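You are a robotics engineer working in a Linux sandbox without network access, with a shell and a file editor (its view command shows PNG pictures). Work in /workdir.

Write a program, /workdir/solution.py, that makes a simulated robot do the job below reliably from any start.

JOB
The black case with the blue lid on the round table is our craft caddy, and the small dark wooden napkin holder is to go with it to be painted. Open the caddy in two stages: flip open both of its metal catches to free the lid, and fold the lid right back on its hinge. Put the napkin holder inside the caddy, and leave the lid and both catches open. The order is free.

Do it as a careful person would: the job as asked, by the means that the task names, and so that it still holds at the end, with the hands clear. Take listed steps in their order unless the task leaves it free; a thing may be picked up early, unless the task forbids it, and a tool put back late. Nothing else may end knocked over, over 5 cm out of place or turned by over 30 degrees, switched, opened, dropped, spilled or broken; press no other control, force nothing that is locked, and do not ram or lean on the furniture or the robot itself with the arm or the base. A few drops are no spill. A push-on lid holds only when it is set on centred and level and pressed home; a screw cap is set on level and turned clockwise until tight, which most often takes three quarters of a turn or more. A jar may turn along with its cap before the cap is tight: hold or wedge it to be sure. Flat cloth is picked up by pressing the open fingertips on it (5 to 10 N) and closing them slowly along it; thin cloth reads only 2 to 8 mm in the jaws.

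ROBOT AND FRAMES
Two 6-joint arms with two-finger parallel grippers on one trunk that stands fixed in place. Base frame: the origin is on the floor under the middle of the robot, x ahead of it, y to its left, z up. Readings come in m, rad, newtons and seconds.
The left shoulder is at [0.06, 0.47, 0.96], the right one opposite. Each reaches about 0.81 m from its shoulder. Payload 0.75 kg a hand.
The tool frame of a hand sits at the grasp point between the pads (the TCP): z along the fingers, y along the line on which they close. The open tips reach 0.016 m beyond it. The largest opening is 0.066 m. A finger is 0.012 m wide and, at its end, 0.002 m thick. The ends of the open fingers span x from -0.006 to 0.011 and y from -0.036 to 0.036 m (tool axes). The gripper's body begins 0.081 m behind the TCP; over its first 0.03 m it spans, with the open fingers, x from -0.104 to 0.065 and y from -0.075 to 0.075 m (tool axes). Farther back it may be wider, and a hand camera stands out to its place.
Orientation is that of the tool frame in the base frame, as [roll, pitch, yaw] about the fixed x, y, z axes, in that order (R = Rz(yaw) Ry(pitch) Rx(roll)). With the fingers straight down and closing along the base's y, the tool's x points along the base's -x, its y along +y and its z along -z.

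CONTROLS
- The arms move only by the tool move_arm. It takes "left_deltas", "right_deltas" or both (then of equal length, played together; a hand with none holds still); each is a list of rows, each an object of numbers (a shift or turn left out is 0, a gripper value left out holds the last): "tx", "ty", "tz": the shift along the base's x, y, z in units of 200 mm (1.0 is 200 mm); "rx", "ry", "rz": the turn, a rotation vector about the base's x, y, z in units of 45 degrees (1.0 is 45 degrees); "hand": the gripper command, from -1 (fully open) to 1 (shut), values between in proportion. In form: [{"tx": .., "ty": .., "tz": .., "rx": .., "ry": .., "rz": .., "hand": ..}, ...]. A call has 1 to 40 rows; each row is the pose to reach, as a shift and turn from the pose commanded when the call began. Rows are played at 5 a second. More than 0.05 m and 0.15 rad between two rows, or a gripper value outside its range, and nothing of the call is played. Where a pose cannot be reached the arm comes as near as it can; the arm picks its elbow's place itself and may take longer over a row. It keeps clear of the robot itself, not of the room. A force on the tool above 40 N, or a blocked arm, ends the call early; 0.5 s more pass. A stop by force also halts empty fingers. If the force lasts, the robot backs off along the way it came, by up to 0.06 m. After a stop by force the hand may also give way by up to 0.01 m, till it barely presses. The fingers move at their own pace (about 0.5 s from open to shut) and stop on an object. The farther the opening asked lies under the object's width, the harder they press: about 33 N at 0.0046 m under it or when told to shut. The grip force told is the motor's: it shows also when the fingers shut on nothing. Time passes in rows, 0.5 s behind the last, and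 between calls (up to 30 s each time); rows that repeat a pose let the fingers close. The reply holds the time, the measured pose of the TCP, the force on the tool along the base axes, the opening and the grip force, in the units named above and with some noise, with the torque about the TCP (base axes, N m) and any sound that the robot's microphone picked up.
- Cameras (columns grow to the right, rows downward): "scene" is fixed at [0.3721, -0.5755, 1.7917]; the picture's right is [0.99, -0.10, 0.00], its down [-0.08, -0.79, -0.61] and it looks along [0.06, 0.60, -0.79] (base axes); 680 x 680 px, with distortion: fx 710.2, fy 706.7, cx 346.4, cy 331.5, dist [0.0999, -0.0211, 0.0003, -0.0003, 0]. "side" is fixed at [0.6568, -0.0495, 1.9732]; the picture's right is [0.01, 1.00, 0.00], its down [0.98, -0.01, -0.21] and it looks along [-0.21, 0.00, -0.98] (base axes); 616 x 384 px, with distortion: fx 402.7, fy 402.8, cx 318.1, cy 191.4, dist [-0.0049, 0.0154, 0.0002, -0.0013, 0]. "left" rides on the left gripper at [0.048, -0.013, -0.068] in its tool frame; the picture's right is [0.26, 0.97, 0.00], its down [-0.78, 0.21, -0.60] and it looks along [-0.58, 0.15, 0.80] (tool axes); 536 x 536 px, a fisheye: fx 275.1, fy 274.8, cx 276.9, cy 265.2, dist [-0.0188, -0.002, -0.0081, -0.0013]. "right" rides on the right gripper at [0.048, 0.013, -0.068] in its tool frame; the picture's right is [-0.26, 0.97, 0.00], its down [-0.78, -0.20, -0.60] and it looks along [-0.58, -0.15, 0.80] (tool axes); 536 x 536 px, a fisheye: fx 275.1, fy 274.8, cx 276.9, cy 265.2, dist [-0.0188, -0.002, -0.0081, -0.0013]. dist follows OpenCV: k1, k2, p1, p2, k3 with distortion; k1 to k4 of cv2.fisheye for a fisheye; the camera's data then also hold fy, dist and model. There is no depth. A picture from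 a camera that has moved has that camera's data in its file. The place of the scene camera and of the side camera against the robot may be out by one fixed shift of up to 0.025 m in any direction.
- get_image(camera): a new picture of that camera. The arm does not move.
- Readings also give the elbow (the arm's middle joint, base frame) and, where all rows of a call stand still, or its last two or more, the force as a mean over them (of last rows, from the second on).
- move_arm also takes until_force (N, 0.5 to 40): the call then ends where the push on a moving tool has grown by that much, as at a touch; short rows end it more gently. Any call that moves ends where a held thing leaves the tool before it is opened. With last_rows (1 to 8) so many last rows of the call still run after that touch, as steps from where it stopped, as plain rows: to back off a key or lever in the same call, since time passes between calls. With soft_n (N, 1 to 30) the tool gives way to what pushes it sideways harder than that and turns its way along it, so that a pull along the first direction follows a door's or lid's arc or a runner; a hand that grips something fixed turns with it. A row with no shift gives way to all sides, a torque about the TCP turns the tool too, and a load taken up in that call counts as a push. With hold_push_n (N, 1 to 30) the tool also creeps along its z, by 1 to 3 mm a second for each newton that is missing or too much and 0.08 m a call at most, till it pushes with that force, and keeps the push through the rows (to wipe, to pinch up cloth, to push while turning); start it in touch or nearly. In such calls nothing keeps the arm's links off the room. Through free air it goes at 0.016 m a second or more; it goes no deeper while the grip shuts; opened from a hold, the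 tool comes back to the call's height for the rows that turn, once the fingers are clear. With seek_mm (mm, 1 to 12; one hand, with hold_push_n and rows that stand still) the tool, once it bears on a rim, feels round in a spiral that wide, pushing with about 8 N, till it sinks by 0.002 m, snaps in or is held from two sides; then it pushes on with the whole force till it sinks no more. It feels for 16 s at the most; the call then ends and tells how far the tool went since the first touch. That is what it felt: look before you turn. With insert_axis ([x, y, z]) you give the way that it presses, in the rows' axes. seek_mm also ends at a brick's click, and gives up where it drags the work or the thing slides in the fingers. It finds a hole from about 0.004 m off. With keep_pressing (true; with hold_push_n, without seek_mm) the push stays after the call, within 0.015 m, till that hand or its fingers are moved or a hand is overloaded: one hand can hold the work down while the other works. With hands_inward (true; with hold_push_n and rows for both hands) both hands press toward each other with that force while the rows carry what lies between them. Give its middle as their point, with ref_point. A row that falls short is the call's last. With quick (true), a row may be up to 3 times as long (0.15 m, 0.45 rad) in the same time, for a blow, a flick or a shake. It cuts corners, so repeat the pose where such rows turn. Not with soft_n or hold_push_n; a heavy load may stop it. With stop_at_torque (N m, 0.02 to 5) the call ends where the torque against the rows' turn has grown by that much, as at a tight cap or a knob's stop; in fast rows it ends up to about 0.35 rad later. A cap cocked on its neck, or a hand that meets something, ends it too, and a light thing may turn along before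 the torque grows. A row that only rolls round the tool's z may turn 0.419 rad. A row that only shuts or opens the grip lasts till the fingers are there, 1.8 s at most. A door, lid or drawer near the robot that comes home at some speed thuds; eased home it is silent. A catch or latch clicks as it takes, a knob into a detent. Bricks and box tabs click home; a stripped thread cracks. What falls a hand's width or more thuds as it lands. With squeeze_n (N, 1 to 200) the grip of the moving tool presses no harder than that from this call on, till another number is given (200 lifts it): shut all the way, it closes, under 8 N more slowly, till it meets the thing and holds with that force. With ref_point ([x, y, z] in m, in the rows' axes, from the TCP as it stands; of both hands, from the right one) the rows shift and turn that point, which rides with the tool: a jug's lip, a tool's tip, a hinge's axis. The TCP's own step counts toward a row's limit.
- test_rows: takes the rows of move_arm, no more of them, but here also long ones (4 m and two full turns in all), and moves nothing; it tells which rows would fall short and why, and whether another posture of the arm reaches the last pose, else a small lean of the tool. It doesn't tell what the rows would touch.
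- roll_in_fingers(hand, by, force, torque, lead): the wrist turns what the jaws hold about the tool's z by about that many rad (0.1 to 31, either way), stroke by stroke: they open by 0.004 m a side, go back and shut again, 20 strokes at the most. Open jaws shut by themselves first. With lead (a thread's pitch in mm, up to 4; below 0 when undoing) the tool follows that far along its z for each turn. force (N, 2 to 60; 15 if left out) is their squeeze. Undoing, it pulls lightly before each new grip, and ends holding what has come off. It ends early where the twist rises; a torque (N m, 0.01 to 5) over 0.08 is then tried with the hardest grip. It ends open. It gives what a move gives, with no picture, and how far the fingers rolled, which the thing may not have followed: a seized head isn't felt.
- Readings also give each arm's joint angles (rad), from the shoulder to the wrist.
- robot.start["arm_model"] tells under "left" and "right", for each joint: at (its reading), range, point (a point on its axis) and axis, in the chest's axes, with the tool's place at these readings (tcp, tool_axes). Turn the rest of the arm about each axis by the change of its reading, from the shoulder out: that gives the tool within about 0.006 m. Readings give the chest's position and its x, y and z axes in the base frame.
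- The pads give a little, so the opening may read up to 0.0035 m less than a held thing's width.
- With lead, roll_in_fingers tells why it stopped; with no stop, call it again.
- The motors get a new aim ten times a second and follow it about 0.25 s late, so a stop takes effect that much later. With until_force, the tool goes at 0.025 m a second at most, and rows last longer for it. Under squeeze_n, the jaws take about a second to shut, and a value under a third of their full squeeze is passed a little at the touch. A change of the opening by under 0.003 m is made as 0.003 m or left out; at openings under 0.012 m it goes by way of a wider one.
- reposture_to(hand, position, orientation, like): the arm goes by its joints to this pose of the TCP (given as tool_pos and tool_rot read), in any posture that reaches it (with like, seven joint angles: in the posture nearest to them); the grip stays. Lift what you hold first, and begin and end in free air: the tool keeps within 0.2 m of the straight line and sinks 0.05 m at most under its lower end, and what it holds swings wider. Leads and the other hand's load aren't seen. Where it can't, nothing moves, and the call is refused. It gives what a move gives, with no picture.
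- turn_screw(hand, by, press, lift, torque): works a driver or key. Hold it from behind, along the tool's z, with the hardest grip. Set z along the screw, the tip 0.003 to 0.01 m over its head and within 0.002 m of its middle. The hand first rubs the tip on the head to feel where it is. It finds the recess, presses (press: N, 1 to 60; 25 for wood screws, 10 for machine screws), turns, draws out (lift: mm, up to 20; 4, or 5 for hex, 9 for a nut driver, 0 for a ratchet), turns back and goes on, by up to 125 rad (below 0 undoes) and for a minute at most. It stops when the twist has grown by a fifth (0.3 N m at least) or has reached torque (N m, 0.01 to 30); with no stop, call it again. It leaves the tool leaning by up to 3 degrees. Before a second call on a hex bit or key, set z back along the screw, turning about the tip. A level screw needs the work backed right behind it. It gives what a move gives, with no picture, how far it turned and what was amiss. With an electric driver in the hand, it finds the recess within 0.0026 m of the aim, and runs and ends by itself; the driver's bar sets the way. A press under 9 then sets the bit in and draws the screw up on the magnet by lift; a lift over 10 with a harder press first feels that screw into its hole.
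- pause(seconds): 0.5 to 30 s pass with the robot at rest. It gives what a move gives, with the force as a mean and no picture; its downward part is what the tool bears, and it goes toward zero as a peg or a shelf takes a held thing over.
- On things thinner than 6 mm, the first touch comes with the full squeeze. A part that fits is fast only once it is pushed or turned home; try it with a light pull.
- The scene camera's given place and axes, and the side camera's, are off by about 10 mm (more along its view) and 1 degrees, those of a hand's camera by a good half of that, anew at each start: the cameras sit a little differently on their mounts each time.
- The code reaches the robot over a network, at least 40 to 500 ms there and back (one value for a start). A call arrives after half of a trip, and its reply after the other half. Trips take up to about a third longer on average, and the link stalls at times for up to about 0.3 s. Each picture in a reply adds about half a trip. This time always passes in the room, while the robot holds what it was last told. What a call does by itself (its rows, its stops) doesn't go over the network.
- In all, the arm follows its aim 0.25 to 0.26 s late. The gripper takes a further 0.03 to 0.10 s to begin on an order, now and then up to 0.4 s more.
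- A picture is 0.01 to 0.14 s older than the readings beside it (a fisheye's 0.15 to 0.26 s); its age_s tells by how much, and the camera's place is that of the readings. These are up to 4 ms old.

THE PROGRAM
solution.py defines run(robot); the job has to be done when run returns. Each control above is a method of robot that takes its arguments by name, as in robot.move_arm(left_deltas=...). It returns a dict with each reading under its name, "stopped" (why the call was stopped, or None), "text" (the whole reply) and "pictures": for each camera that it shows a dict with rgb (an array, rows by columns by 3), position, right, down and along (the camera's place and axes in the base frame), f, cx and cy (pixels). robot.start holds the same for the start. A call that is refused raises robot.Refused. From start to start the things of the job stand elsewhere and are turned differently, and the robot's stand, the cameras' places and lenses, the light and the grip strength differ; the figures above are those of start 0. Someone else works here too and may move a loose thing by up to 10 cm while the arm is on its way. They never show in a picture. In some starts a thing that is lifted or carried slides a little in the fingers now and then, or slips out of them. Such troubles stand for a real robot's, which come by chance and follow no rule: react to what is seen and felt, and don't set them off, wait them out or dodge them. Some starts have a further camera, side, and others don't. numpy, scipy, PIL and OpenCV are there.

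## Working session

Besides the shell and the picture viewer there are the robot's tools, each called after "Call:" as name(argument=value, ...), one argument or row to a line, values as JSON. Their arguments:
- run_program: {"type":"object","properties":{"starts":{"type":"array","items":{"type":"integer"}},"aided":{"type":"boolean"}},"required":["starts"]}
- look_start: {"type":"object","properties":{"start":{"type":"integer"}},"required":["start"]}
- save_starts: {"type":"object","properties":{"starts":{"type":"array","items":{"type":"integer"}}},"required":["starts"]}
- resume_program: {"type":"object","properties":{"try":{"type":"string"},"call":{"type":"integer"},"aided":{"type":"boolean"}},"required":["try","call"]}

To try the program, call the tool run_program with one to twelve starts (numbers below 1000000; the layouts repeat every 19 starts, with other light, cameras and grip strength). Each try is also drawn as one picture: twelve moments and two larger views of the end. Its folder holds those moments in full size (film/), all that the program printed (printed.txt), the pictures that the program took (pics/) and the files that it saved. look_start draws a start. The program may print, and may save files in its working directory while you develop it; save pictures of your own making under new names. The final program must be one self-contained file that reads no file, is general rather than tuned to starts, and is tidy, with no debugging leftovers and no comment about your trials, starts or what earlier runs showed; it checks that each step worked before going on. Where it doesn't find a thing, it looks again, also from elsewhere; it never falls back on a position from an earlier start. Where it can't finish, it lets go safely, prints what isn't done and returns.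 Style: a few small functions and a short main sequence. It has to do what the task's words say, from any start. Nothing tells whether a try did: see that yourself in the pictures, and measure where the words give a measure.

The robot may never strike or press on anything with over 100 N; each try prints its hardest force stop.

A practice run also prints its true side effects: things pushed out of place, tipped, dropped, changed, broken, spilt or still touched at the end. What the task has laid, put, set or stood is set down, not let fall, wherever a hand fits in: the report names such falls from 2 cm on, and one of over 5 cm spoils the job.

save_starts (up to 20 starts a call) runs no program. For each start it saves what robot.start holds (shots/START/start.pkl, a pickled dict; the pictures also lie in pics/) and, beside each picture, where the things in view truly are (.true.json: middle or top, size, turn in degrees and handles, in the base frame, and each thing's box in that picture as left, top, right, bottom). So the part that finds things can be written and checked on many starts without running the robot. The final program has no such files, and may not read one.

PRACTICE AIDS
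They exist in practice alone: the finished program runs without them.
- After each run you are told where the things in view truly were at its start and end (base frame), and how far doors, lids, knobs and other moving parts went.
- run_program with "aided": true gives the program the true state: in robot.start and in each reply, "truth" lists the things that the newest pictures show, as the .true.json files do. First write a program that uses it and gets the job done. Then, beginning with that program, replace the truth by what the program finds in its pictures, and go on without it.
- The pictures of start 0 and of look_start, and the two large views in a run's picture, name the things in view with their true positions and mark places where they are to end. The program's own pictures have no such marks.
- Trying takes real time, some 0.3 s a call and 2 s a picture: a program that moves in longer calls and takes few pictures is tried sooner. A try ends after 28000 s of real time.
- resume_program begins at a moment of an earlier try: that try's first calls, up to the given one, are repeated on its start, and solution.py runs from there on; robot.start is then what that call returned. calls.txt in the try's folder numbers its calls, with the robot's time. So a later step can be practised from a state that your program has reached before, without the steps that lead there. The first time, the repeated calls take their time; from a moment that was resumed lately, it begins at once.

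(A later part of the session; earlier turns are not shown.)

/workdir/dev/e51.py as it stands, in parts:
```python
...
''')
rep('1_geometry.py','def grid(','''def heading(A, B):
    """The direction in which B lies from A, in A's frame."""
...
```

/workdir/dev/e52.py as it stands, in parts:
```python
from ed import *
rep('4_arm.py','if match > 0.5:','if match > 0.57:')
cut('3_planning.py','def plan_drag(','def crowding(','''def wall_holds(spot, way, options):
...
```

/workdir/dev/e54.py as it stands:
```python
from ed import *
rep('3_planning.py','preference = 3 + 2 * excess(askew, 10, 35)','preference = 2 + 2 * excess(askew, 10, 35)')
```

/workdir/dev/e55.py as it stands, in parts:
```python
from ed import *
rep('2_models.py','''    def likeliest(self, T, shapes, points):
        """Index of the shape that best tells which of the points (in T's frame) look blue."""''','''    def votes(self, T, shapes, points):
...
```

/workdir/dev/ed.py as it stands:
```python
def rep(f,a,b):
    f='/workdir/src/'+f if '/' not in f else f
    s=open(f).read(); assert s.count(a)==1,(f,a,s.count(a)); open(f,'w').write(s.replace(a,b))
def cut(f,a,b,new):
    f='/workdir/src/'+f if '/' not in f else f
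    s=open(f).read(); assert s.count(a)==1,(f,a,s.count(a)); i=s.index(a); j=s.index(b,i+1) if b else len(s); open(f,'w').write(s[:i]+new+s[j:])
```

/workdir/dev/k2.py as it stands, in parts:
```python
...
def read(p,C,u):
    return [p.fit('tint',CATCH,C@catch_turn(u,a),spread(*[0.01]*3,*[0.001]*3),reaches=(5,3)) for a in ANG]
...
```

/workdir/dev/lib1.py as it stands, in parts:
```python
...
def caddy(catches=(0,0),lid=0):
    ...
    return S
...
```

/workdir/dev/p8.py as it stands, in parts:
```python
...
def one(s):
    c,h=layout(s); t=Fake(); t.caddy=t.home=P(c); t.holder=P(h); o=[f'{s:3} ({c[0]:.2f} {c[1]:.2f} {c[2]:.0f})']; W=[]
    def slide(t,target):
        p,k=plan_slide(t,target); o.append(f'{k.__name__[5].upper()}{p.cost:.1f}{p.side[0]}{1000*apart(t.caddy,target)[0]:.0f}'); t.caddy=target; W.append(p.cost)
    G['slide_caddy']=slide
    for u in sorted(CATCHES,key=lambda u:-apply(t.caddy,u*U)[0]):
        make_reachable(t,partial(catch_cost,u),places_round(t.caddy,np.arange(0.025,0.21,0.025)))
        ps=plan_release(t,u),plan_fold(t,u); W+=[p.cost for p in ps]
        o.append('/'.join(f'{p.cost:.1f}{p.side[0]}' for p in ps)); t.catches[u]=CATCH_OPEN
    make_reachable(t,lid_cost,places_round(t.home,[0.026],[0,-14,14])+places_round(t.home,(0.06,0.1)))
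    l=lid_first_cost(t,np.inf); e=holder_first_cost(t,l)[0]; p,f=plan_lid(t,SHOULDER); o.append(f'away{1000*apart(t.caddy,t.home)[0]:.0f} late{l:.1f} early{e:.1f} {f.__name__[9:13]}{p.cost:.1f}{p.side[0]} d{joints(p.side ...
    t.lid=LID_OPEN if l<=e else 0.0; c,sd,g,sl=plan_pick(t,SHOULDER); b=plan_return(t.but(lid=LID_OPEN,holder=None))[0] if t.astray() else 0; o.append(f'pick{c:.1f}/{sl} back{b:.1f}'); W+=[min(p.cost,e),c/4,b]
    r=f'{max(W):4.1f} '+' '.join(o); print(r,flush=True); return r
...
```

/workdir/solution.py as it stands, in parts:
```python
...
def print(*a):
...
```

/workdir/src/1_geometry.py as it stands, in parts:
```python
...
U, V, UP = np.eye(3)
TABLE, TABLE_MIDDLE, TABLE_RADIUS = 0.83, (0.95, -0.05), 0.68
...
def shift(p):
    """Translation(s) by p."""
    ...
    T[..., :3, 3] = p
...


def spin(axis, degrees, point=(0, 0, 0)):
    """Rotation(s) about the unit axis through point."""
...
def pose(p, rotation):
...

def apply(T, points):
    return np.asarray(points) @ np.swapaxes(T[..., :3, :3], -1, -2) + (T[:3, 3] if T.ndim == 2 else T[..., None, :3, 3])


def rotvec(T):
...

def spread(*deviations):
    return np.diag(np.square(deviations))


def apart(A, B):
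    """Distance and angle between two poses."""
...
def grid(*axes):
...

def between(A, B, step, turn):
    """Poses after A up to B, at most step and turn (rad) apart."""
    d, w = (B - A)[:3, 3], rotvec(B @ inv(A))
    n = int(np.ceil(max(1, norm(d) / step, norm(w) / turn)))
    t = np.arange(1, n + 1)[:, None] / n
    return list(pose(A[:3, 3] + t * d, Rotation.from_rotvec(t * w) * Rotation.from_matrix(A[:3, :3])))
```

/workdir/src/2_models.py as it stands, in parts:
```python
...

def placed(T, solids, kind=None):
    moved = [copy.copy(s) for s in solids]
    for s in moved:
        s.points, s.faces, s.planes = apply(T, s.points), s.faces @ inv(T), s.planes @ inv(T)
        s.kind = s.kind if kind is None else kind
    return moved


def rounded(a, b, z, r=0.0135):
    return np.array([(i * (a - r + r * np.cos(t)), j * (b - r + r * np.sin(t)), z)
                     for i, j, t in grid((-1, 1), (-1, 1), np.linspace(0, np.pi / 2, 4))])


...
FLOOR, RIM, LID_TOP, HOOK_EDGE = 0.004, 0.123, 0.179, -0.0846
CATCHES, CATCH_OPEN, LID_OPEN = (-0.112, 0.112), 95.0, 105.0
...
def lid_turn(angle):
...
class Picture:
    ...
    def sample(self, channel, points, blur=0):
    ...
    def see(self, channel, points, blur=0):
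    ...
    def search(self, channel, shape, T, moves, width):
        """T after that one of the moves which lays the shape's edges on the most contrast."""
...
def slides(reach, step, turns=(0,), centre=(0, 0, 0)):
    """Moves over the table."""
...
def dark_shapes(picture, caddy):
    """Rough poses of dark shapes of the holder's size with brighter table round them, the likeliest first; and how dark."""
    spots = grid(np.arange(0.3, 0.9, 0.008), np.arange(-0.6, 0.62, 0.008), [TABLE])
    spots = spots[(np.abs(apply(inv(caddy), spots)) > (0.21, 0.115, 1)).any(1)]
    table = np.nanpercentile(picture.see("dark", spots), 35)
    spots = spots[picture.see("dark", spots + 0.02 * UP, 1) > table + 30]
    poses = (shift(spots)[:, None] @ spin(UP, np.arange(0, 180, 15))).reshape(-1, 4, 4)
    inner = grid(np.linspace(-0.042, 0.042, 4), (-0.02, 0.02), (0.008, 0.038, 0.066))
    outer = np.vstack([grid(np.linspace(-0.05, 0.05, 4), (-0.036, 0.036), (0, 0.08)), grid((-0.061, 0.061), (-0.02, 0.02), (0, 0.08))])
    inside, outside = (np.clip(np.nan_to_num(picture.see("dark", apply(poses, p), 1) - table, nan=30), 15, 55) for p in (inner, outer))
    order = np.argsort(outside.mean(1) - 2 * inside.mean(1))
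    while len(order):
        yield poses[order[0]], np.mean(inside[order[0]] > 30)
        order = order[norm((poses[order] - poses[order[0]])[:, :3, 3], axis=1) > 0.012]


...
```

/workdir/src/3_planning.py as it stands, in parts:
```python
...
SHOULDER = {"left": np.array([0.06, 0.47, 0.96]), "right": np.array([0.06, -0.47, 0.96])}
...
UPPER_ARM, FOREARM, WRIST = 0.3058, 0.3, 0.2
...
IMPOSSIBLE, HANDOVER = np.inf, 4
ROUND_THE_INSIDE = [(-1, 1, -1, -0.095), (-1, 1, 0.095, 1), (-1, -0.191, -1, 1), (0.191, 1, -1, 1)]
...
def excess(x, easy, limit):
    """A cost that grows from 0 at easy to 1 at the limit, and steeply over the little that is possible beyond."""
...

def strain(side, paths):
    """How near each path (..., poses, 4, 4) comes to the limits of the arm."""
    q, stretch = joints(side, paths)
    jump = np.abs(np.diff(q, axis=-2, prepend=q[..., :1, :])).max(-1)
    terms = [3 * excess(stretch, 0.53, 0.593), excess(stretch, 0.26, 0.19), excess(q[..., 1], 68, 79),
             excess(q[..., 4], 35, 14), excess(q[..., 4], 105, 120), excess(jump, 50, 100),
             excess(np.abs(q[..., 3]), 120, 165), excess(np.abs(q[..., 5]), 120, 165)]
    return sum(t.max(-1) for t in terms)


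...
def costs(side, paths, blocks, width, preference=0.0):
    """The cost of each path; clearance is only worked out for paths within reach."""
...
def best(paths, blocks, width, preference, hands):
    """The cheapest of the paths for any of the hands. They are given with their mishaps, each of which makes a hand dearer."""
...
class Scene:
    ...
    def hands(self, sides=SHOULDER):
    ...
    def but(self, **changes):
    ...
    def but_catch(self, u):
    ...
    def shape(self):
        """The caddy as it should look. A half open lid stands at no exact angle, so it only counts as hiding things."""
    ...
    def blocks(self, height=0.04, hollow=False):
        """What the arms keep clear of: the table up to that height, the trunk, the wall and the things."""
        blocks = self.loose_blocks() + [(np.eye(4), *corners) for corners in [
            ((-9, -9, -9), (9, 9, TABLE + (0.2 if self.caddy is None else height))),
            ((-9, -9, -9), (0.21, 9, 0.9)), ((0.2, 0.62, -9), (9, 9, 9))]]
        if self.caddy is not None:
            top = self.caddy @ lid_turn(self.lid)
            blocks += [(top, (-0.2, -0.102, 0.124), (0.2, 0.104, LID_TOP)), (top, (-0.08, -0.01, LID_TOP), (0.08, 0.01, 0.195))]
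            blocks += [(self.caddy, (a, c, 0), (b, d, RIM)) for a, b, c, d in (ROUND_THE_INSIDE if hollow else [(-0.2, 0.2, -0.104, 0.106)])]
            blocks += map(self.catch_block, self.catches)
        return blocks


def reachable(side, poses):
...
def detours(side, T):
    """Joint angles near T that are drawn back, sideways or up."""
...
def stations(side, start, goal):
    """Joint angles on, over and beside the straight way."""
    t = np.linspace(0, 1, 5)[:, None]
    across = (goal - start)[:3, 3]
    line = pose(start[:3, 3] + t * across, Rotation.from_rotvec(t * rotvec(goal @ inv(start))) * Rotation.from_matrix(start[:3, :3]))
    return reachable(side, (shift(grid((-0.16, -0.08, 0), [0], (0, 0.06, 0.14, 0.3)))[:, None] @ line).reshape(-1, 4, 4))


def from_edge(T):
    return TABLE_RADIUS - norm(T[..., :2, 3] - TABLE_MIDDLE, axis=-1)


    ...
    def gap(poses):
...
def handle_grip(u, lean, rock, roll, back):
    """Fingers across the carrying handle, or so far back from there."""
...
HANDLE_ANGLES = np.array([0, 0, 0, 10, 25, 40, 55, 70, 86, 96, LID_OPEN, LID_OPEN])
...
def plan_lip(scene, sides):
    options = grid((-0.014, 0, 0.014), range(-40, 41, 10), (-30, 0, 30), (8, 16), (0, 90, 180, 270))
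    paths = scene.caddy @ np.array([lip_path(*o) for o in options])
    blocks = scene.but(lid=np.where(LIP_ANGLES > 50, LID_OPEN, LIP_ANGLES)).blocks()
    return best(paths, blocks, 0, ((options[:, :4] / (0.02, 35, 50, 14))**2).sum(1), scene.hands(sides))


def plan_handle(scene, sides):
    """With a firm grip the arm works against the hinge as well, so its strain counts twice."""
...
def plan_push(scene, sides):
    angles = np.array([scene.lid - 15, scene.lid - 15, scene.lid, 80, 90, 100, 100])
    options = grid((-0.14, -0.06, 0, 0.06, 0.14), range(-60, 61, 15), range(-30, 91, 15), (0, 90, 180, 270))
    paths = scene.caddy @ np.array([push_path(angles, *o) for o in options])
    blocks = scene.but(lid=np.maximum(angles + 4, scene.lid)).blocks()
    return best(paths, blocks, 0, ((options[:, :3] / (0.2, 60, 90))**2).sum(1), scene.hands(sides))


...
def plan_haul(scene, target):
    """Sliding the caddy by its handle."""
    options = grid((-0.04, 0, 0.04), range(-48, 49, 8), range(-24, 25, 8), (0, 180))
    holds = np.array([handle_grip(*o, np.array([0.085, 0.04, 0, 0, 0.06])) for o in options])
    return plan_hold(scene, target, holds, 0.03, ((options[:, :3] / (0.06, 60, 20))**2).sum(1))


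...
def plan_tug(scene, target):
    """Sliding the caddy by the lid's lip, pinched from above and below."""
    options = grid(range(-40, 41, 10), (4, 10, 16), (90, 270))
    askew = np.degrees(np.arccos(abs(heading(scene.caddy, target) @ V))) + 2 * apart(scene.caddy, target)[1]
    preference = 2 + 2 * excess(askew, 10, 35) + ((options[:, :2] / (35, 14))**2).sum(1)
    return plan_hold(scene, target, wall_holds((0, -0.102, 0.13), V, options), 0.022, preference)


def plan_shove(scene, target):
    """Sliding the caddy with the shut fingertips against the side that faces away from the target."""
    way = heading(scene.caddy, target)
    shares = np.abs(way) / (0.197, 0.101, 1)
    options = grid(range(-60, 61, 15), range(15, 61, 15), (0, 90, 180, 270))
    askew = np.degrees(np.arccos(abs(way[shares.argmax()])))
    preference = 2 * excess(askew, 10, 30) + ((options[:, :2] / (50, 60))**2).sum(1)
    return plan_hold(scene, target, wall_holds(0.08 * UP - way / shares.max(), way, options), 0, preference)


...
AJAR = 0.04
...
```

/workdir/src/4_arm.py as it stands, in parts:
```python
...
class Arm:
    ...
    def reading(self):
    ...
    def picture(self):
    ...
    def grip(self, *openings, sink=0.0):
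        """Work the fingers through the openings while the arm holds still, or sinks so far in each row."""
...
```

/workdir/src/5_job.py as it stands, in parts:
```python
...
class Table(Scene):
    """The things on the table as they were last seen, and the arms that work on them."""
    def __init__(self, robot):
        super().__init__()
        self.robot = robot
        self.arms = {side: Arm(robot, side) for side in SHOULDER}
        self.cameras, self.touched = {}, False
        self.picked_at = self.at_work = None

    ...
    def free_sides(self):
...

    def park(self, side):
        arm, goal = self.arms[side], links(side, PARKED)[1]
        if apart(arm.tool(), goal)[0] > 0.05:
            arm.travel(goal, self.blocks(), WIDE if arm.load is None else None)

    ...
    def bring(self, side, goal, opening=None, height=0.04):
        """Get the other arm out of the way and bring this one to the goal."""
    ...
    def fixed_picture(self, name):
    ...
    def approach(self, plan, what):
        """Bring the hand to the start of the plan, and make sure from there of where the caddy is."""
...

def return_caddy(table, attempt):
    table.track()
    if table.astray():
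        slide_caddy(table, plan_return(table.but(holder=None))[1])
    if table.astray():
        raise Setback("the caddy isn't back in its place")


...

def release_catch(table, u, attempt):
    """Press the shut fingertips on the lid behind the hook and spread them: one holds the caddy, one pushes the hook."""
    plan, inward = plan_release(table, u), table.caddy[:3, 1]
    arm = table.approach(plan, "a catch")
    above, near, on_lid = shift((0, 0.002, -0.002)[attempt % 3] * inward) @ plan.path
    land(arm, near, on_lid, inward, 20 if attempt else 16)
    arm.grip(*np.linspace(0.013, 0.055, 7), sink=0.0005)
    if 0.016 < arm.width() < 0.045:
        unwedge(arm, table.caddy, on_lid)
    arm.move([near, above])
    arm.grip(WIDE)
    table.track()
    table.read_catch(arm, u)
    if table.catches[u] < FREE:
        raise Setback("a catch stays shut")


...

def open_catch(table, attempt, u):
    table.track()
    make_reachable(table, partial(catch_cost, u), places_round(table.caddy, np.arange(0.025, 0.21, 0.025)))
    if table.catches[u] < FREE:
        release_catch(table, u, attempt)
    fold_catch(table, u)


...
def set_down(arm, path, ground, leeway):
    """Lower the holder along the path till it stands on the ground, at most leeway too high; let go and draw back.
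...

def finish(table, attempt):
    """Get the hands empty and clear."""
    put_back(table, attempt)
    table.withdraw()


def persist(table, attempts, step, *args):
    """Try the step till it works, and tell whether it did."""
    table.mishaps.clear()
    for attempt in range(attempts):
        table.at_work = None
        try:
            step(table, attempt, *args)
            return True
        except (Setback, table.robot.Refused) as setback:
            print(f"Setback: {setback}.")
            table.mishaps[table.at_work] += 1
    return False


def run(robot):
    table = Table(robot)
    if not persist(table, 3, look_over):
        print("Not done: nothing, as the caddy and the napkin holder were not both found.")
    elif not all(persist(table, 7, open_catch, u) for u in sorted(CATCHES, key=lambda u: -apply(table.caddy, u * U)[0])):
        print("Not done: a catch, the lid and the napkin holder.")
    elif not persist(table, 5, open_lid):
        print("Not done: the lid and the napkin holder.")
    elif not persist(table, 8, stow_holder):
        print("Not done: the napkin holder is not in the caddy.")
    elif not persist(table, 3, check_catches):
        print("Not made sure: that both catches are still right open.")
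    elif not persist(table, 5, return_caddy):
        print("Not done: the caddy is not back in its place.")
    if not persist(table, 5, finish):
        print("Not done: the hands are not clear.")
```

```bash
cd /workdir; sed -i 's/np.arange(0.025, 0.21, 0.025)/np.linspace(0.025, 0.25, 10)/' src/5_job.py; sed -i 's/np.arange(0.025,0.21,0.025)/np.linspace(0.025,0.25,10)/' dev/p8.py; awk 'length>120 {print FILENAME":"FNR": "$0}' src/*.py | sed 's/src\/\([0-9]\)_[a-z]*.py/\1/'; dev/mk.sh final; cat > dev/unused.py <<'E'
import ast,re,collections
s=open('/workdir/solution.py').read(); t=ast.parse(s)
loads=collections.Counter(n.id for n in ast.walk(t) if isinstance(n,ast.Name) and isinstance(n.ctx,ast.Load))+collections.Counter(n.attr for n in ast.walk(t) if isinstance(n,ast.Attribute) and isinstance(n.ctx,ast.Load))
for n in ast.walk(t):
    if isinstance(n,(ast.FunctionDef,ast.ClassDef)) and not loads[n.name] and not n.name.startswith('__'): print('def',n.name)
    if isinstance(n,ast.alias) and not loads[n.asname or n.name]: print('import',n.name)
    if isinstance(n,ast.Name) and isinstance(n.ctx,ast.Store) and not loads[n.id] and n.id!='_': print('name',n.id)
    if isinstance(n,ast.Attribute) and isinstance(n.ctx,ast.Store) and not loads[n.attr]: print('attr',n.attr)
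    if isinstance(n,ast.FunctionDef):
        L={x.id for x in ast.walk(n) if isinstance(x,ast.Name) and isinstance(x.ctx,ast.Load)}
        for a in [a.arg for a in n.args.args]+[x.id for x in ast.walk(n) if isinstance(x,ast.Name) and isinstance(x.ctx,ast.Store)]:
            if a not in L and a not in('_','self'): print('local',n.name,a)
E
python dev/unused.py
```

```text
2:19:         """Points gap (rad) apart on the silhouette, and on the creases within it if wanted; and their outward normals."""
2:103:         self.pose = pose(data["position"], Rotation.from_matrix(np.column_stack([data[k] for k in ("right", "down", "along")])))
2:152:         keep = (first.reshape(4, -1)[1] == owner) & (deep == inner) & (outer == beyond) & np.isfinite(self.sample("blue", points))
2:175:         return points, normals, j - reach + np.clip((a - c) / (2 * np.minimum(a + c - 2 * b, -1e-6)), -1, 1), (b > 14) & (peak == j)
2:233:     """Rough poses of dark shapes of the holder's size with brighter table round them, the likeliest first; and how dark."""
2:240:     outer = np.vstack([grid(np.linspace(-0.05, 0.05, 4), (-0.036, 0.036), (0, 0.08)), grid((-0.061, 0.061), (-0.02, 0.02), (0, 0.08))])
2:241:     inside, outside = (np.clip(np.nan_to_num(picture.see("dark", apply(poses, p), 1) - table, nan=30), 15, 55) for p in (inner, outer))
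3:23:     lift = np.degrees(np.arccos(w[..., 2] / stretch) - np.arccos((UPPER_ARM**2 + d**2 - FOREARM**2) / (2 * UPPER_ARM * d)))
3:103:     """The cheapest of the paths for any of the hands. They are given with their mishaps, each of which makes a hand dearer."""
3:161:             blocks += [(top, (-0.2, -0.102, 0.124), (0.2, 0.104, LID_TOP)), (top, (-0.08, -0.01, LID_TOP), (0.08, 0.01, 0.195))]
3:162:             blocks += [(self.caddy, (a, c, 0), (b, d, RIM)) for a, b, c, d in (ROUND_THE_INSIDE if hollow else [(-0.2, 0.2, -0.104, 0.106)])]
3:185:     line = pose(start[:3, 3] + t * across, Rotation.from_rotvec(t * rotvec(goal @ inv(start))) * Rotation.from_matrix(start[:3, :3]))
3:186:     return reachable(side, (shift(grid((-0.16, -0.08, 0), [0], (0, 0.06, 0.14, 0.3)))[:, None] @ line).reshape(-1, 4, 4))
3:206:     nodes = np.array([*joints(side, ends)[0], *detours(side, start), *detours(side, goal), *stations(side, start, goal)])
3:208:     length = 0.02 + norm(np.diff(legs[..., :3, 3], axis=2), axis=-1).sum(2) + 0.001 * np.abs(nodes[:, None] - nodes).max(2)
3:248:            (-0.122, 0.195), (-0.124, 0.175), (-0.126, 0.16), (-0.145, 0.143), (-0.16, 0.122), (-0.164, 0.088), (-0.155, 0.17)]
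3:285:     return lid_turn(HANDLE_ANGLES) @ handle_grip(u, np.interp(HANDLE_ANGLES, [0, 86], [lean, lean_end]), rock, roll, back)
3:299:     return best(paths, scene.but_catch(u).blocks(), 0.02, ((options[:, :2] / (20, 35))**2).sum(1) + 3 * camera_under, scene.hands())
3:305:     return best(paths, scene.but_catch(u).blocks(), 0, ((options[:, :2] / (50, 30))**2).sum(1) + options[:, 2] % 180 / 180, scene.hands())
3:335:     """The best of the holds: three poses that lead onto the caddy, and two that leave it once it stands at the target."""
3:337:     return best(stands @ holds, scene.but(caddy=stands).blocks(0.02), width, preference, scene.hands(scene.free_sides()))
3:348:     """Holds with the fingertips on that spot of the caddy's side, for options of yaw (from that way), pitch and roll."""
3:374:     """The cost of the caddy coming near the table's edge, the robot's trunk or other things on its way to the target."""
3:410:     return shift([-x * np.clip(lean / 30, -1, 1), 0.0215 * plate, z]) @ spin(V, -lean) @ DOWN @ spin(UP, roll) @ shift(-TIP)
3:440:     """The way down to the caddy's floor for a holder gripped so. The floor may turn it in the fingers by one of the pivots."""
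3:448:         plans.append(best(paths, scene.blocks(0, hollow=True), 0.03, excess(gap[gap > 0.02], 0.045, 0.02) + pivot / 8, {side: 0}))
3:464:     return best(shift(np.outer((0.07, 0.05, 0), UP)) @ stands[:, None] @ grip, scene.blocks(0), 0.03, dislike, {side: 0})
3:476:     return np.array([costs(side, stands[:, None] @ grip @ shift([-0.08 * UP, 0 * UP]), blocks, AJAR, toil(side, stands @ grip, end))
3:490:     places = {j: p for j in np.flatnonzero(pairs.min(0) < IMPOSSIBLE) if (p := plan_place(scene, OTHER[side], GRIPS[j])).cost < IMPOSSIBLE}
4:9:     """How far the soft joints come to rest from their aim: by weight, and by friction when they were turning forward."""
4:44:         return pose(self.reply[self.side + "_tool_pos"], Rotation.from_euler("xyz", self.reply[self.side + "_tool_rot"]))
4:61:         moves = shift(grid(*[np.arange(-0.012, 0.013, 0.0015)] * 2, np.arange(-0.024, 0.025, 0.002)) @ picture.pose[:3, :3].T)
5:51:         """Pictures of the table, each with how far off a thing may seem in it: from fixed cameras, then from the hands."""
5:59:         pictures = {name: self.fixed_picture(name) for name in sorted(set(self.robot.start["pictures"]) - set(SHOULDER))}
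5:67:         self.cameras = {name: self.caddy @ inv(T) @ pictures[name].pose for name, T in seen.items() if apart(T, self.caddy)[1] < 15}
5:95:         T = picture.search("blue", self.shape(), self.caddy, slides(0.152, 0.008, (-12, -6, 0, 6, 12), self.caddy[:3, 3]), 5)
5:142:         points = apply(lid_turn(angles), grid(np.linspace(-0.18, 0.18, 19), np.linspace(-0.09, 0.09, 10), [0.15])).reshape(-1, 3)
5:290:     """Press the shut fingertips on the lid behind the hook and spread them: one holds the caddy, one pushes the hook."""
5:345:     """Aim higher by as much as the lid's weight holds the soft arm down. Past upright, the lid is let down on the open fingertips."""
5:360:     return min((plan_lip(scene, sides), swing_by_fingertips), (plan_handle(scene, sides), swing_by_handle), key=lambda p: p[0].cost)
5:492:         table.holder = set_down(table.bring(arm.side, plan.path[0], height=0), plan.path, TABLE, 0.015 + 0.005 * attempt)
5:507:     table.holder = set_down(table.approach(plan, "the inside of the caddy"), plan.path, TABLE + FLOOR, 0.013 + 0.003 * attempt)
5:560:     elif not all(persist(table, 7, open_catch, u) for u in sorted(CATCHES, key=lambda u: -apply(table.caddy, u * U)[0])):
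local return_caddy attempt
local look_over attempt
local check_catches attempt
def run
```

```bash
cd /workdir; cp -r src src_047; cd dev; cat > e56.py <<'E'
from ed import *
f='1_geometry.py'
cut(f,'def between(',None,'''def blend(A, B, shares):
    """The poses at those shares of the straight way from A to B."""
    turns = Rotation.from_rotvec(np.outer(shares, rotvec(B @ inv(A))))
    return pose(A[:3, 3] + np.outer(shares, (B - A)[:3, 3]), turns * Rotation.from_matrix(A[:3, :3]))


def between(A, B, step, turn):
    """Poses after A up to B, at most step and turn (rad) apart."""
    n = int(np.ceil(max(1, *apart(A, B) / (step, np.degrees(turn)))))
    return list(blend(A, B, np.arange(1, n + 1) / n))
''')
rep(f,'''def apply(T, points):
    return np.asarray(points) @ np.swapaxes(T[..., :3, :3], -1, -2) + (T[:3, 3] if T.ndim == 2 else T[..., None, :3, 3])''','''def apply(T, points):
    origin = T[:3, 3] if T.ndim == 2 else T[..., None, :3, 3]
    return np.asarray(points) @ np.swapaxes(T[..., :3, :3], -1, -2) + origin''')
rep(f,'''def spread(*deviations):
''','''def spread(*deviations):
    """The covariance of independent errors."""
''')
f='2_models.py'
rep(f,'"""Points gap (rad) apart on the silhouette, and on the creases within it if wanted; and their outward normals."""','"""Points gap (rad) apart on the silhouette, and on the creases if wanted; and their outward normals."""')
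rep(f,'''        self.pose = pose(data["position"], Rotation.from_matrix(np.column_stack([data[k] for k in ("right", "down", "along")])))''','''        axes = np.column_stack([data["right"], data["down"], data["along"]])
        self.pose = pose(data["position"], Rotation.from_matrix(axes))''')
rep(f,''' & (outer == beyond) & np.isfinite(self.sample("blue", points))''',''' & (outer == beyond)
        keep &= np.isfinite(self.sample("blue", points))''')
rep(f,'''        return points, normals, j - reach + np.clip((a - c) / (2 * np.minimum(a + c - 2 * b, -1e-6)), -1, 1), (b > 14) & (peak == j)''','''        fraction = np.clip((a - c) / (2 * np.minimum(a + c - 2 * b, -1e-6)), -1, 1)
        return points, normals, j - reach + fraction, (b > 14) & (peak == j)''')
rep(f,"Rough poses of dark shapes of the holder's size with brighter table round them, the likeliest first; and how dark.","Rough poses of dark shapes of the holder's size on the table, the likeliest first; and how dark each is.")
cut(f,'    outer = np.vstack([grid(np.linspace(-0.05','    order = np.argsort','''    outer = np.vstack([grid(np.linspace(-0.05, 0.05, 4), (-0.036, 0.036), (0, 0.08)),
                       grid((-0.061, 0.061), (-0.02, 0.02), (0, 0.08))])
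    inside, outside = (np.clip(np.nan_to_num(picture.see("dark", apply(poses, p), 1) - table, nan=30), 15, 55)
                       for p in (inner, outer))
''')
rep(f,'''def rounded(a, b, z, r=0.0135):
''','''def rounded(a, b, z, r=0.0135):
    """The corners of a rounded oblong with half sides a and b, at height z."""
''')
rep(f,'''def placed(T, solids, kind=None):
''','''def placed(T, solids, kind=None):
    """Copies of the solids moved by T, and of another kind if one is given."""
''')
f='3_planning.py'
rep(f,'''    lift = np.degrees(np.arccos(w[..., 2] / stretch) - np.arccos((UPPER_ARM**2 + d**2 - FOREARM**2) / (2 * UPPER_ARM * d)))''','''    lift = np.degrees(np.arccos(w[..., 2] / stretch)
                      - np.arccos((UPPER_ARM**2 + d**2 - FOREARM**2) / (2 * UPPER_ARM * d)))''')
rep(f,"The cheapest of the paths for any of the hands. They are given with their mishaps, each of which makes a hand dearer.","The cheapest path for any of the hands. They are given with their mishaps, which make them dearer.")
cut(f,'            blocks += [(top, (-0.2','            blocks += map(','''            parts = ROUND_THE_INSIDE if hollow else [(-0.2, 0.2, -0.104, 0.106)]
            blocks += [(top, (-0.2, -0.102, 0.124), (0.2, 0.104, LID_TOP)),
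                       (top, (-0.08, -0.01, LID_TOP), (0.08, 0.01, 0.195))]
            blocks += [(self.caddy, (a, c, 0), (b, d, RIM)) for a, b, c, d in parts]
''')
cut(f,'    t = np.linspace(0, 1, 5)[:, None]','def from_edge','''    ways = shift(grid((-0.16, -0.08, 0), [0], (0, 0.06, 0.14, 0.3)))
    return reachable(side, (ways[:, None] @ blend(start, goal, np.linspace(0, 1, 5))).reshape(-1, 4, 4))


''')
rep(f,'''*detours(side, goal), *stations(side, start, goal)])''','''*detours(side, goal),
                      *stations(side, start, goal)])''')
rep(f,'''axis=-1).sum(2) + 0.001 * np.abs(nodes[:, None] - nodes).max(2)''','''axis=-1).sum(2)
    length += 0.001 * np.abs(nodes[:, None] - nodes).max(2)''')
rep(f,'''(-0.16, 0.122), (-0.164, 0.088), (-0.155, 0.17)]''','''(-0.16, 0.122), (-0.164, 0.088),
           (-0.155, 0.17)]''')
rep(f,'''    return lid_turn(HANDLE_ANGLES) @ handle_grip(u, np.interp(HANDLE_ANGLES, [0, 86], [lean, lean_end]), rock, roll, back)''','''    leans = np.interp(HANDLE_ANGLES, [0, 86], [lean, lean_end])
    return lid_turn(HANDLE_ANGLES) @ handle_grip(u, leans, rock, roll, back)''')
rep(f,'''def strain(side''','''def squares(options, *scales):
    """The cost of the first columns of the options being off zero, each on its own scale."""
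    return ((options[:, :len(scales)] / scales)**2).sum(1)


def strain(side''')
rep(f,'''    return best(paths, scene.but_catch(u).blocks(), 0.02, ((options[:, :2] / (20, 35))**2).sum(1) + 3 * camera_under, scene.hands())''','''    return best(paths, scene.but_catch(u).blocks(), 0.02, squares(options, 20, 35) + 3 * camera_under, scene.hands())''')
rep(f,'''    return best(paths, scene.but_catch(u).blocks(), 0, ((options[:, :2] / (50, 30))**2).sum(1) + options[:, 2] % 180 / 180, scene.hands())''','''    edgewise = options[:, 2] % 180 > 0
    return best(paths, scene.but_catch(u).blocks(), 0, squares(options, 50, 30) + 0.5 * edgewise, scene.hands())''')
rep(f,'((options[:, :4] / (0.02, 35, 50, 14))**2).sum(1)','squares(options, 0.02, 35, 50, 14)')
rep(f,'((options[:, :3] / (0.2, 60, 90))**2).sum(1)','squares(options, 0.2, 60, 90)')
rep(f,'((options[:, :3] / (0.06, 60, 20))**2).sum(1)','squares(options, 0.06, 60, 20)')
rep(f,'((options[:, :2] / (35, 14))**2).sum(1)','squares(options, 35, 14)')
rep(f,'((options[:, :2] / (50, 60))**2).sum(1)','squares(options, 50, 60)')
rep(f,"The best of the holds: three poses that lead onto the caddy, and two that leave it once it stands at the target.","The best of the holds: three poses that lead onto the caddy, and two that leave it at the target.")
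rep(f,'''    return best(stands @ holds, scene.but(caddy=stands).blocks(0.02), width, preference, scene.hands(scene.free_sides()))''','''    blocks = scene.but(caddy=stands).blocks(0.02)
    return best(stands @ holds, blocks, width, preference, scene.hands(scene.free_sides()))''')
rep(f,"Holds with the fingertips on that spot of the caddy's side, for options of yaw (from that way), pitch and roll.","Holds with the fingertips on that spot of the caddy's side, for each yaw (from that way), pitch and roll.")
rep(f,"The cost of the caddy coming near the table's edge, the robot's trunk or other things on its way to the target.","The cost of the caddy coming near the table's edge, the trunk or other things on its way to the target.")
rep(f,'''    return shift([-x * np.clip(lean / 30, -1, 1), 0.0215 * plate, z]) @ spin(V, -lean)''','''    spot = -x * np.clip(lean / 30, -1, 1), 0.0215 * plate, z
    return shift(spot) @ spin(V, -lean)''')
rep(f,"The way down to the caddy's floor for a holder gripped so. The floor may turn it in the fingers by one of the pivots.","The way down to the caddy's floor with that grip. The floor may turn the holder by one of the pivots.")
rep(f,'''        plans.append(best(paths, scene.blocks(0, hollow=True), 0.03, excess(gap[gap > 0.02], 0.045, 0.02) + pivot / 8, {side: 0}))''','''        preference = excess(gap[gap > 0.02], 0.045, 0.02) + pivot / 8
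        plans.append(best(paths, scene.blocks(0, hollow=True), 0.03, preference, {side: 0}))''')
rep(f,'''    return best(shift(np.outer((0.07, 0.05, 0), UP)) @ stands[:, None] @ grip, scene.blocks(0), 0.03, dislike, {side: 0})''','''    paths = shift(np.outer((0.07, 0.05, 0), UP)) @ stands[:, None] @ grip
    return best(paths, scene.blocks(0), 0.03, dislike, {side: 0})''')
rep(f,'''    return np.array([costs(side, stands[:, None] @ grip @ shift([-0.08 * UP, 0 * UP]), blocks, AJAR''','''    going_in = shift([-0.08 * UP, 0 * UP])
    return np.array([costs(side, stands[:, None] @ grip @ going_in, blocks, AJAR''')
rep(f,'''    places = {j: p for j in np.flatnonzero(pairs.min(0) < IMPOSSIBLE) if (p :=''','''    places = {j: p for j in np.flatnonzero(pairs.min(0) < IMPOSSIBLE)
              if (p :=''')
f='4_arm.py'
rep(f,"How far the soft joints come to rest from their aim: by weight, and by friction when they were turning forward.","How far the soft joints come to rest from their aim: by weight, and by friction after turning forward.")
rep(f,'''        return pose(self.reply[self.side + "_tool_pos"], Rotation.from_euler("xyz", self.reply[self.side + "_tool_rot"]))''','''        rotation = Rotation.from_euler("xyz", self.reply[self.side + "_tool_rot"])
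        return pose(self.reply[self.side + "_tool_pos"], rotation)''')
rep(f,'''        moves = shift(grid(*[np.arange(-0.012, 0.013, 0.0015)] * 2, np.arange(-0.024, 0.025, 0.002)) @ picture.pose[:3, :3].T)
        tool = picture.search("dark", fingers, self.reading(), moves, 4)''','''        errors = grid(*[np.arange(-0.012, 0.013, 0.0015)] * 2, np.arange(-0.024, 0.025, 0.002))
        tool = picture.search("dark", fingers, self.reading(), shift(errors @ picture.pose[:3, :3].T), 4)''')
f='5_job.py'
rep(f,"Pictures of the table, each with how far off a thing may seem in it: from fixed cameras, then from the hands.","Pictures from the fixed cameras, then of the points from a hand; each with how far off things may seem.")
rep(f,'''        pictures = {name: self.fixed_picture(name) for name in sorted(set(self.robot.start["pictures"]) - set(SHOULDER))}''','''        fixed = sorted(set(self.robot.start["pictures"]) - set(SHOULDER))
        pictures = {name: self.fixed_picture(name) for name in fixed}''')
rep(f,'''pictures[name].pose for name, T in seen.items() if''','''pictures[name].pose
                        for name, T in seen.items() if''')
rep(f,'''        T = picture.search("blue", self.shape(), self.caddy, slides(0.152, 0.008, (-12, -6, 0, 6, 12), self.caddy[:3, 3]), 5)''','''        moves = slides(0.152, 0.008, (-12, -6, 0, 6, 12), self.caddy[:3, 3])
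        T = picture.search("blue", self.shape(), self.caddy, moves, 5)''')
rep(f,'''        points = apply(lid_turn(angles), grid(np.linspace(-0.18, 0.18, 19), np.linspace(-0.09, 0.09, 10), [0.15])).reshape(-1, 3)''','''        on_lid = grid(np.linspace(-0.18, 0.18, 19), np.linspace(-0.09, 0.09, 10), [0.15])
        points = apply(lid_turn(angles), on_lid).reshape(-1, 3)''')
rep(f,"Press the shut fingertips on the lid behind the hook and spread them: one holds the caddy, one pushes the hook.","Press the fingertips on the lid behind the hook and spread them: one holds the caddy, one pushes the hook.")
rep(f,'''"""Aim higher by as much as the lid's weight holds the soft arm down. Past upright, the lid is let down on the open fingertips."""''','''"""Aim higher by as much as the lid holds the soft arm down. Past upright, let it down on the open fingertips."""''')
rep(f,'''    return min((plan_lip(scene, sides), swing_by_fingertips), (plan_handle(scene, sides), swing_by_handle), key=lambda p: p[0].cost)''','''    ways = (plan_lip(scene, sides), swing_by_fingertips), (plan_handle(scene, sides), swing_by_handle)
    return min(ways, key=lambda p: p[0].cost)''')
rep(f,'''        table.holder = set_down(table.bring(arm.side, plan.path[0], height=0), plan.path, TABLE, 0.015 + 0.005 * attempt)''','''        table.bring(arm.side, plan.path[0], height=0)
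        table.holder = set_down(arm, plan.path, TABLE, 0.015 + 0.005 * attempt)''')
rep(f,'''    table.holder = set_down(table.approach(plan, "the inside of the caddy"), plan.path, TABLE + FLOOR, 0.013 + 0.003 * attempt)''','''    table.approach(plan, "the inside of the caddy")
    table.holder = set_down(arm, plan.path, TABLE + FLOOR, 0.013 + 0.003 * attempt)''')
cut(f,'def persist(',None,'''def persist(table, attempts, step, *args):
    """Try the step till it works, and tell whether it did."""
    table.mishaps.clear()
    for attempt in range(attempts):
        table.attempt, table.at_work = attempt, None
        try:
            step(table, *args)
            return True
        except (Setback, table.robot.Refused) as setback:
            print(f"Setback: {setback}.")
            table.mishaps[table.at_work] += 1
    return False


def run(robot):
    table = Table(robot)
    if not persist(table, 3, look_over):
        print("Not done: all of the job, as the caddy and the napkin holder were not both found.")
    elif not all(persist(table, 7, open_catch, u) for u in table.catches_far_first()):
        print("Not done: a catch, the lid and the napkin holder.")
    elif not persist(table, 6, open_lid):
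        print("Not done: the lid and the napkin holder.")
    elif not persist(table, 8, stow_holder):
        print("Not done: the napkin holder is not in the caddy.")
    elif not persist(table, 3, check_catches):
        print("Not made sure: that both catches are still right open.")
    if not persist(table, 4, put_back):
        print("Not done: a hand still has the napkin holder, as there is no safe place to let go of it.")
    if table.home is not None and not persist(table, 5, return_caddy):
        print("Not done: the caddy is not back in its place.")
    if not persist(table, 4, Table.withdraw):
        print("Not done: the hands are not clear.")
''')
cut(f,'def finish(','def persist(','')
rep(f,'self.picked_at = self.at_work = None','self.picked_at, self.at_work, self.attempt = None, None, 0')
rep(f,'''    def park(self''','''    def catches_far_first(self):
        return sorted(CATCHES, key=lambda u: -apply(self.caddy, u * U)[0])

    def park(self''')
import re
p='/workdir/src/5_job.py'; s=open(p).read()
i=s.index('def persist(')
a=s[:i].replace('(table, attempt, u)','(table, u)').replace('(table, u, attempt)','(table, u)').replace('(table, attempt)','(table)')
a=re.sub(r'(?<![.\w])attempt\b','table.attempt',a)
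open(p,'w').write(a+s[i:])
E
./py e56.py; cd ..; awk 'length>120 {print FILENAME":"FNR": "$0}' src/*.py; dev/mk.sh final; python dev/unused.py; grep -n "attempt" src/5_job.py
```

```text
def run
16:        self.picked_at, self.at_work, self.attempt = None, None, 0
300:    above, near, on_lid = shift((0, 0.002, -0.002)[table.attempt % 3] * inward) @ plan.path
301:    land(arm, near, on_lid, inward, 20 if table.attempt else 16)
397:    if table.attempt:
501:        table.holder = set_down(arm, plan.path, TABLE, 0.015 + 0.005 * table.attempt)
517:    table.holder = set_down(arm, plan.path, TABLE + FLOOR, 0.013 + 0.003 * table.attempt)
546:def persist(table, attempts, step, *args):
549:    for attempt in range(attempts):
550:        table.attempt, table.at_work = attempt, None
```

```bash
cd /workdir; wc -l src/*.py solution.py; sed -n 440,580p src/5_job.py
```

```text
    97 src/1_geometry.py
   304 src/2_models.py
   531 src/3_planning.py
   201 src/4_arm.py
   577 src/5_job.py
  1710 solution.py
  3420 total
    if match < 0.5:
        raise Setback("the napkin holder is not where it was")
    take_plate(arm, T, grip, slant)
    table.holder, table.picked_at = None, table.holder
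    arm.move(feasible(plan_lift(table, side, arm.tool(), arm.load), "a way to lift the napkin holder").path, step=0.015)


def hand_over(table, giver, grip, stand):
    """Hold the holder out at stand, let the other hand look at it and take it with that grip, and draw back."""
    taker, given = table.arms[OTHER[giver.side]], stand @ inv(giver.load)
    table.bring(giver.side, given, height=0).check_load()
    blocks = table.but(holder=stand).blocks(0) + [(given, (-0.105, -0.06, -0.25), (0.065, 0.06, -0.06))]
    taker.travel(stand @ grip @ shift(-0.1 * UP), blocks, WIDE)
    shape = HOLDER + placed(inv(giver.load), finger_shape(giver.width()), IGNORED)
    T, match = find_nearby(taker.picture(), shape, giver.tool() @ giver.load, 0.024)
    if match < 0.65:
        giver.check_load()
    take_plate(taker, T if match > 0.45 else stand, grip)
    giver.load = None
    giver.grip(0.026)
    giver.move([given @ shift(-0.08 * UP)], step=0.02)
    taker.look_at_load()


def landing(tool, load, ground):
    """Poses near tool that bring the holder's lower end down on the ground, and then the other."""
    holder = tool @ load
    ends = apply(holder, [-0.05 * U, 0.05 * U])
    tilt = np.degrees(np.arcsin(holder[2, 0]))
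    arc = apply(spin(holder[:3, 1], np.linspace(0, tilt, 4), apply(tool, TIP)), ends[[ends[:, 2].argmin()]])[:, 0]
    return shift([*arc[-1, :2], ground] - arc) @ tool


def set_down(arm, path, ground, leeway):
    """Lower the holder along the path till it stands on the ground, at most leeway too high; let go and draw back.

    Returns the pose in which it was left."""
    try:
        arm.settle([path[0], shift(0.035 * UP) @ landing(path[2], arm.load, ground)[0]], step=0.02, within=0.004)
        for _ in range(3):
            arc = landing(path[2], arm.load, ground)
            arm.move(arc, step=0.01)
            arm.press(arc[-1], 5)
            arm.look_at_load()
            if apply(arm.tool() @ arm.load, [-0.05 * U, 0.05 * U])[:, 2].max() < ground + leeway:
                break
        else:
            raise Setback("the napkin holder doesn't get down to the ground")
        arm.move([shift(-0.002 * UP) @ arm.tool()])
        stand, arm.load = arm.tool() @ arm.load, None
        arm.grip(0.015, 0.026)
        return stand
    finally:
        arm.move([shift(0.05 * UP) @ arm.tool(), path[0]], step=0.02)


def put_back(table):
    """Stand the holder on the table again if a hand has it."""
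    if arm := table.carrier():
        plan = feasible(plan_put_back(table, arm.side, inv(arm.load), table.picked_at), "a free place on the table")
        table.bring(arm.side, plan.path[0], height=0)
        table.holder = set_down(arm, plan.path, TABLE, 0.015 + 0.005 * table.attempt)


def deliver(table):
    """Take the holder into the caddy, by way of the other hand if need be."""
    arm = table.carrier()
    arm.look_at_load()
    [(cost, grip, stand)] = plan_delivery(table, arm.side, arm.tool() @ arm.load, inv(arm.load)[None], PIVOTS)
    if cost == IMPOSSIBLE:
        put_back(table)
        raise Setback("the napkin holder has to be gripped anew")
    if grip is not None:
        hand_over(table, arm, grip, stand)
    arm = table.carrier()
    plan = plan_place(table, arm.side, inv(arm.load), PIVOTS)
    table.approach(plan, "the inside of the caddy")
    table.holder = set_down(arm, plan.path, TABLE + FLOOR, 0.013 + 0.003 * table.attempt)


def stow_holder(table):
    table.track()
    if table.carrier() is None:
        if table.holder_stowed():
            return
        pick_holder(table, SHOULDER)
    deliver(table)
    if not table.holder_stowed():
        raise Setback("the napkin holder is not in the caddy")


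# ---------------------------------------------------------------- the job

def look_over(table):
    table.survey()
    table.find_holder()


def check_catches(table):
    """Fold a catch down once more if the holder stood so close to it that it may have been nudged."""
    table.track()
    for u in CATCHES:
        if distance(apply(table.picked_at, HOLDER_POINTS), [table.catch_block(u)]).min() < 0.04:
            fold_catch(table, u)


def persist(table, attempts, step, *args):
    """Try the step till it works, and tell whether it did."""
    table.mishaps.clear()
    for attempt in range(attempts):
        table.attempt, table.at_work = attempt, None
        try:
            step(table, *args)
            return True
        except (Setback, table.robot.Refused) as setback:
            print(f"Setback: {setback}.")
            table.mishaps[table.at_work] += 1
    return False


def run(robot):
    table = Table(robot)
    if not persist(table, 3, look_over):
        print("Not done: all of the job, as the caddy and the napkin holder were not both found.")
    elif not all(persist(table, 7, open_catch, u) for u in table.catches_far_first()):
        print("Not done: a catch, the lid and the napkin holder.")
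    elif not persist(table, 6, open_lid):
        print("Not done: the lid and the napkin holder.")
    elif not persist(table, 8, stow_holder):
        print("Not done: the napkin holder is not in the caddy.")
    elif not persist(table, 3, check_catches):
        print("Not made sure: that both catches are still right open.")
    if not persist(table, 4, put_back):
        print("Not done: a hand still has the napkin holder, as there is no safe place to let go of it.")
    if table.home is not None and not persist(table, 5, return_caddy):
        print("Not done: the caddy is not back in its place.")
    if not persist(table, 4, Table.withdraw):
        print("Not done: the hands are not clear.")
```

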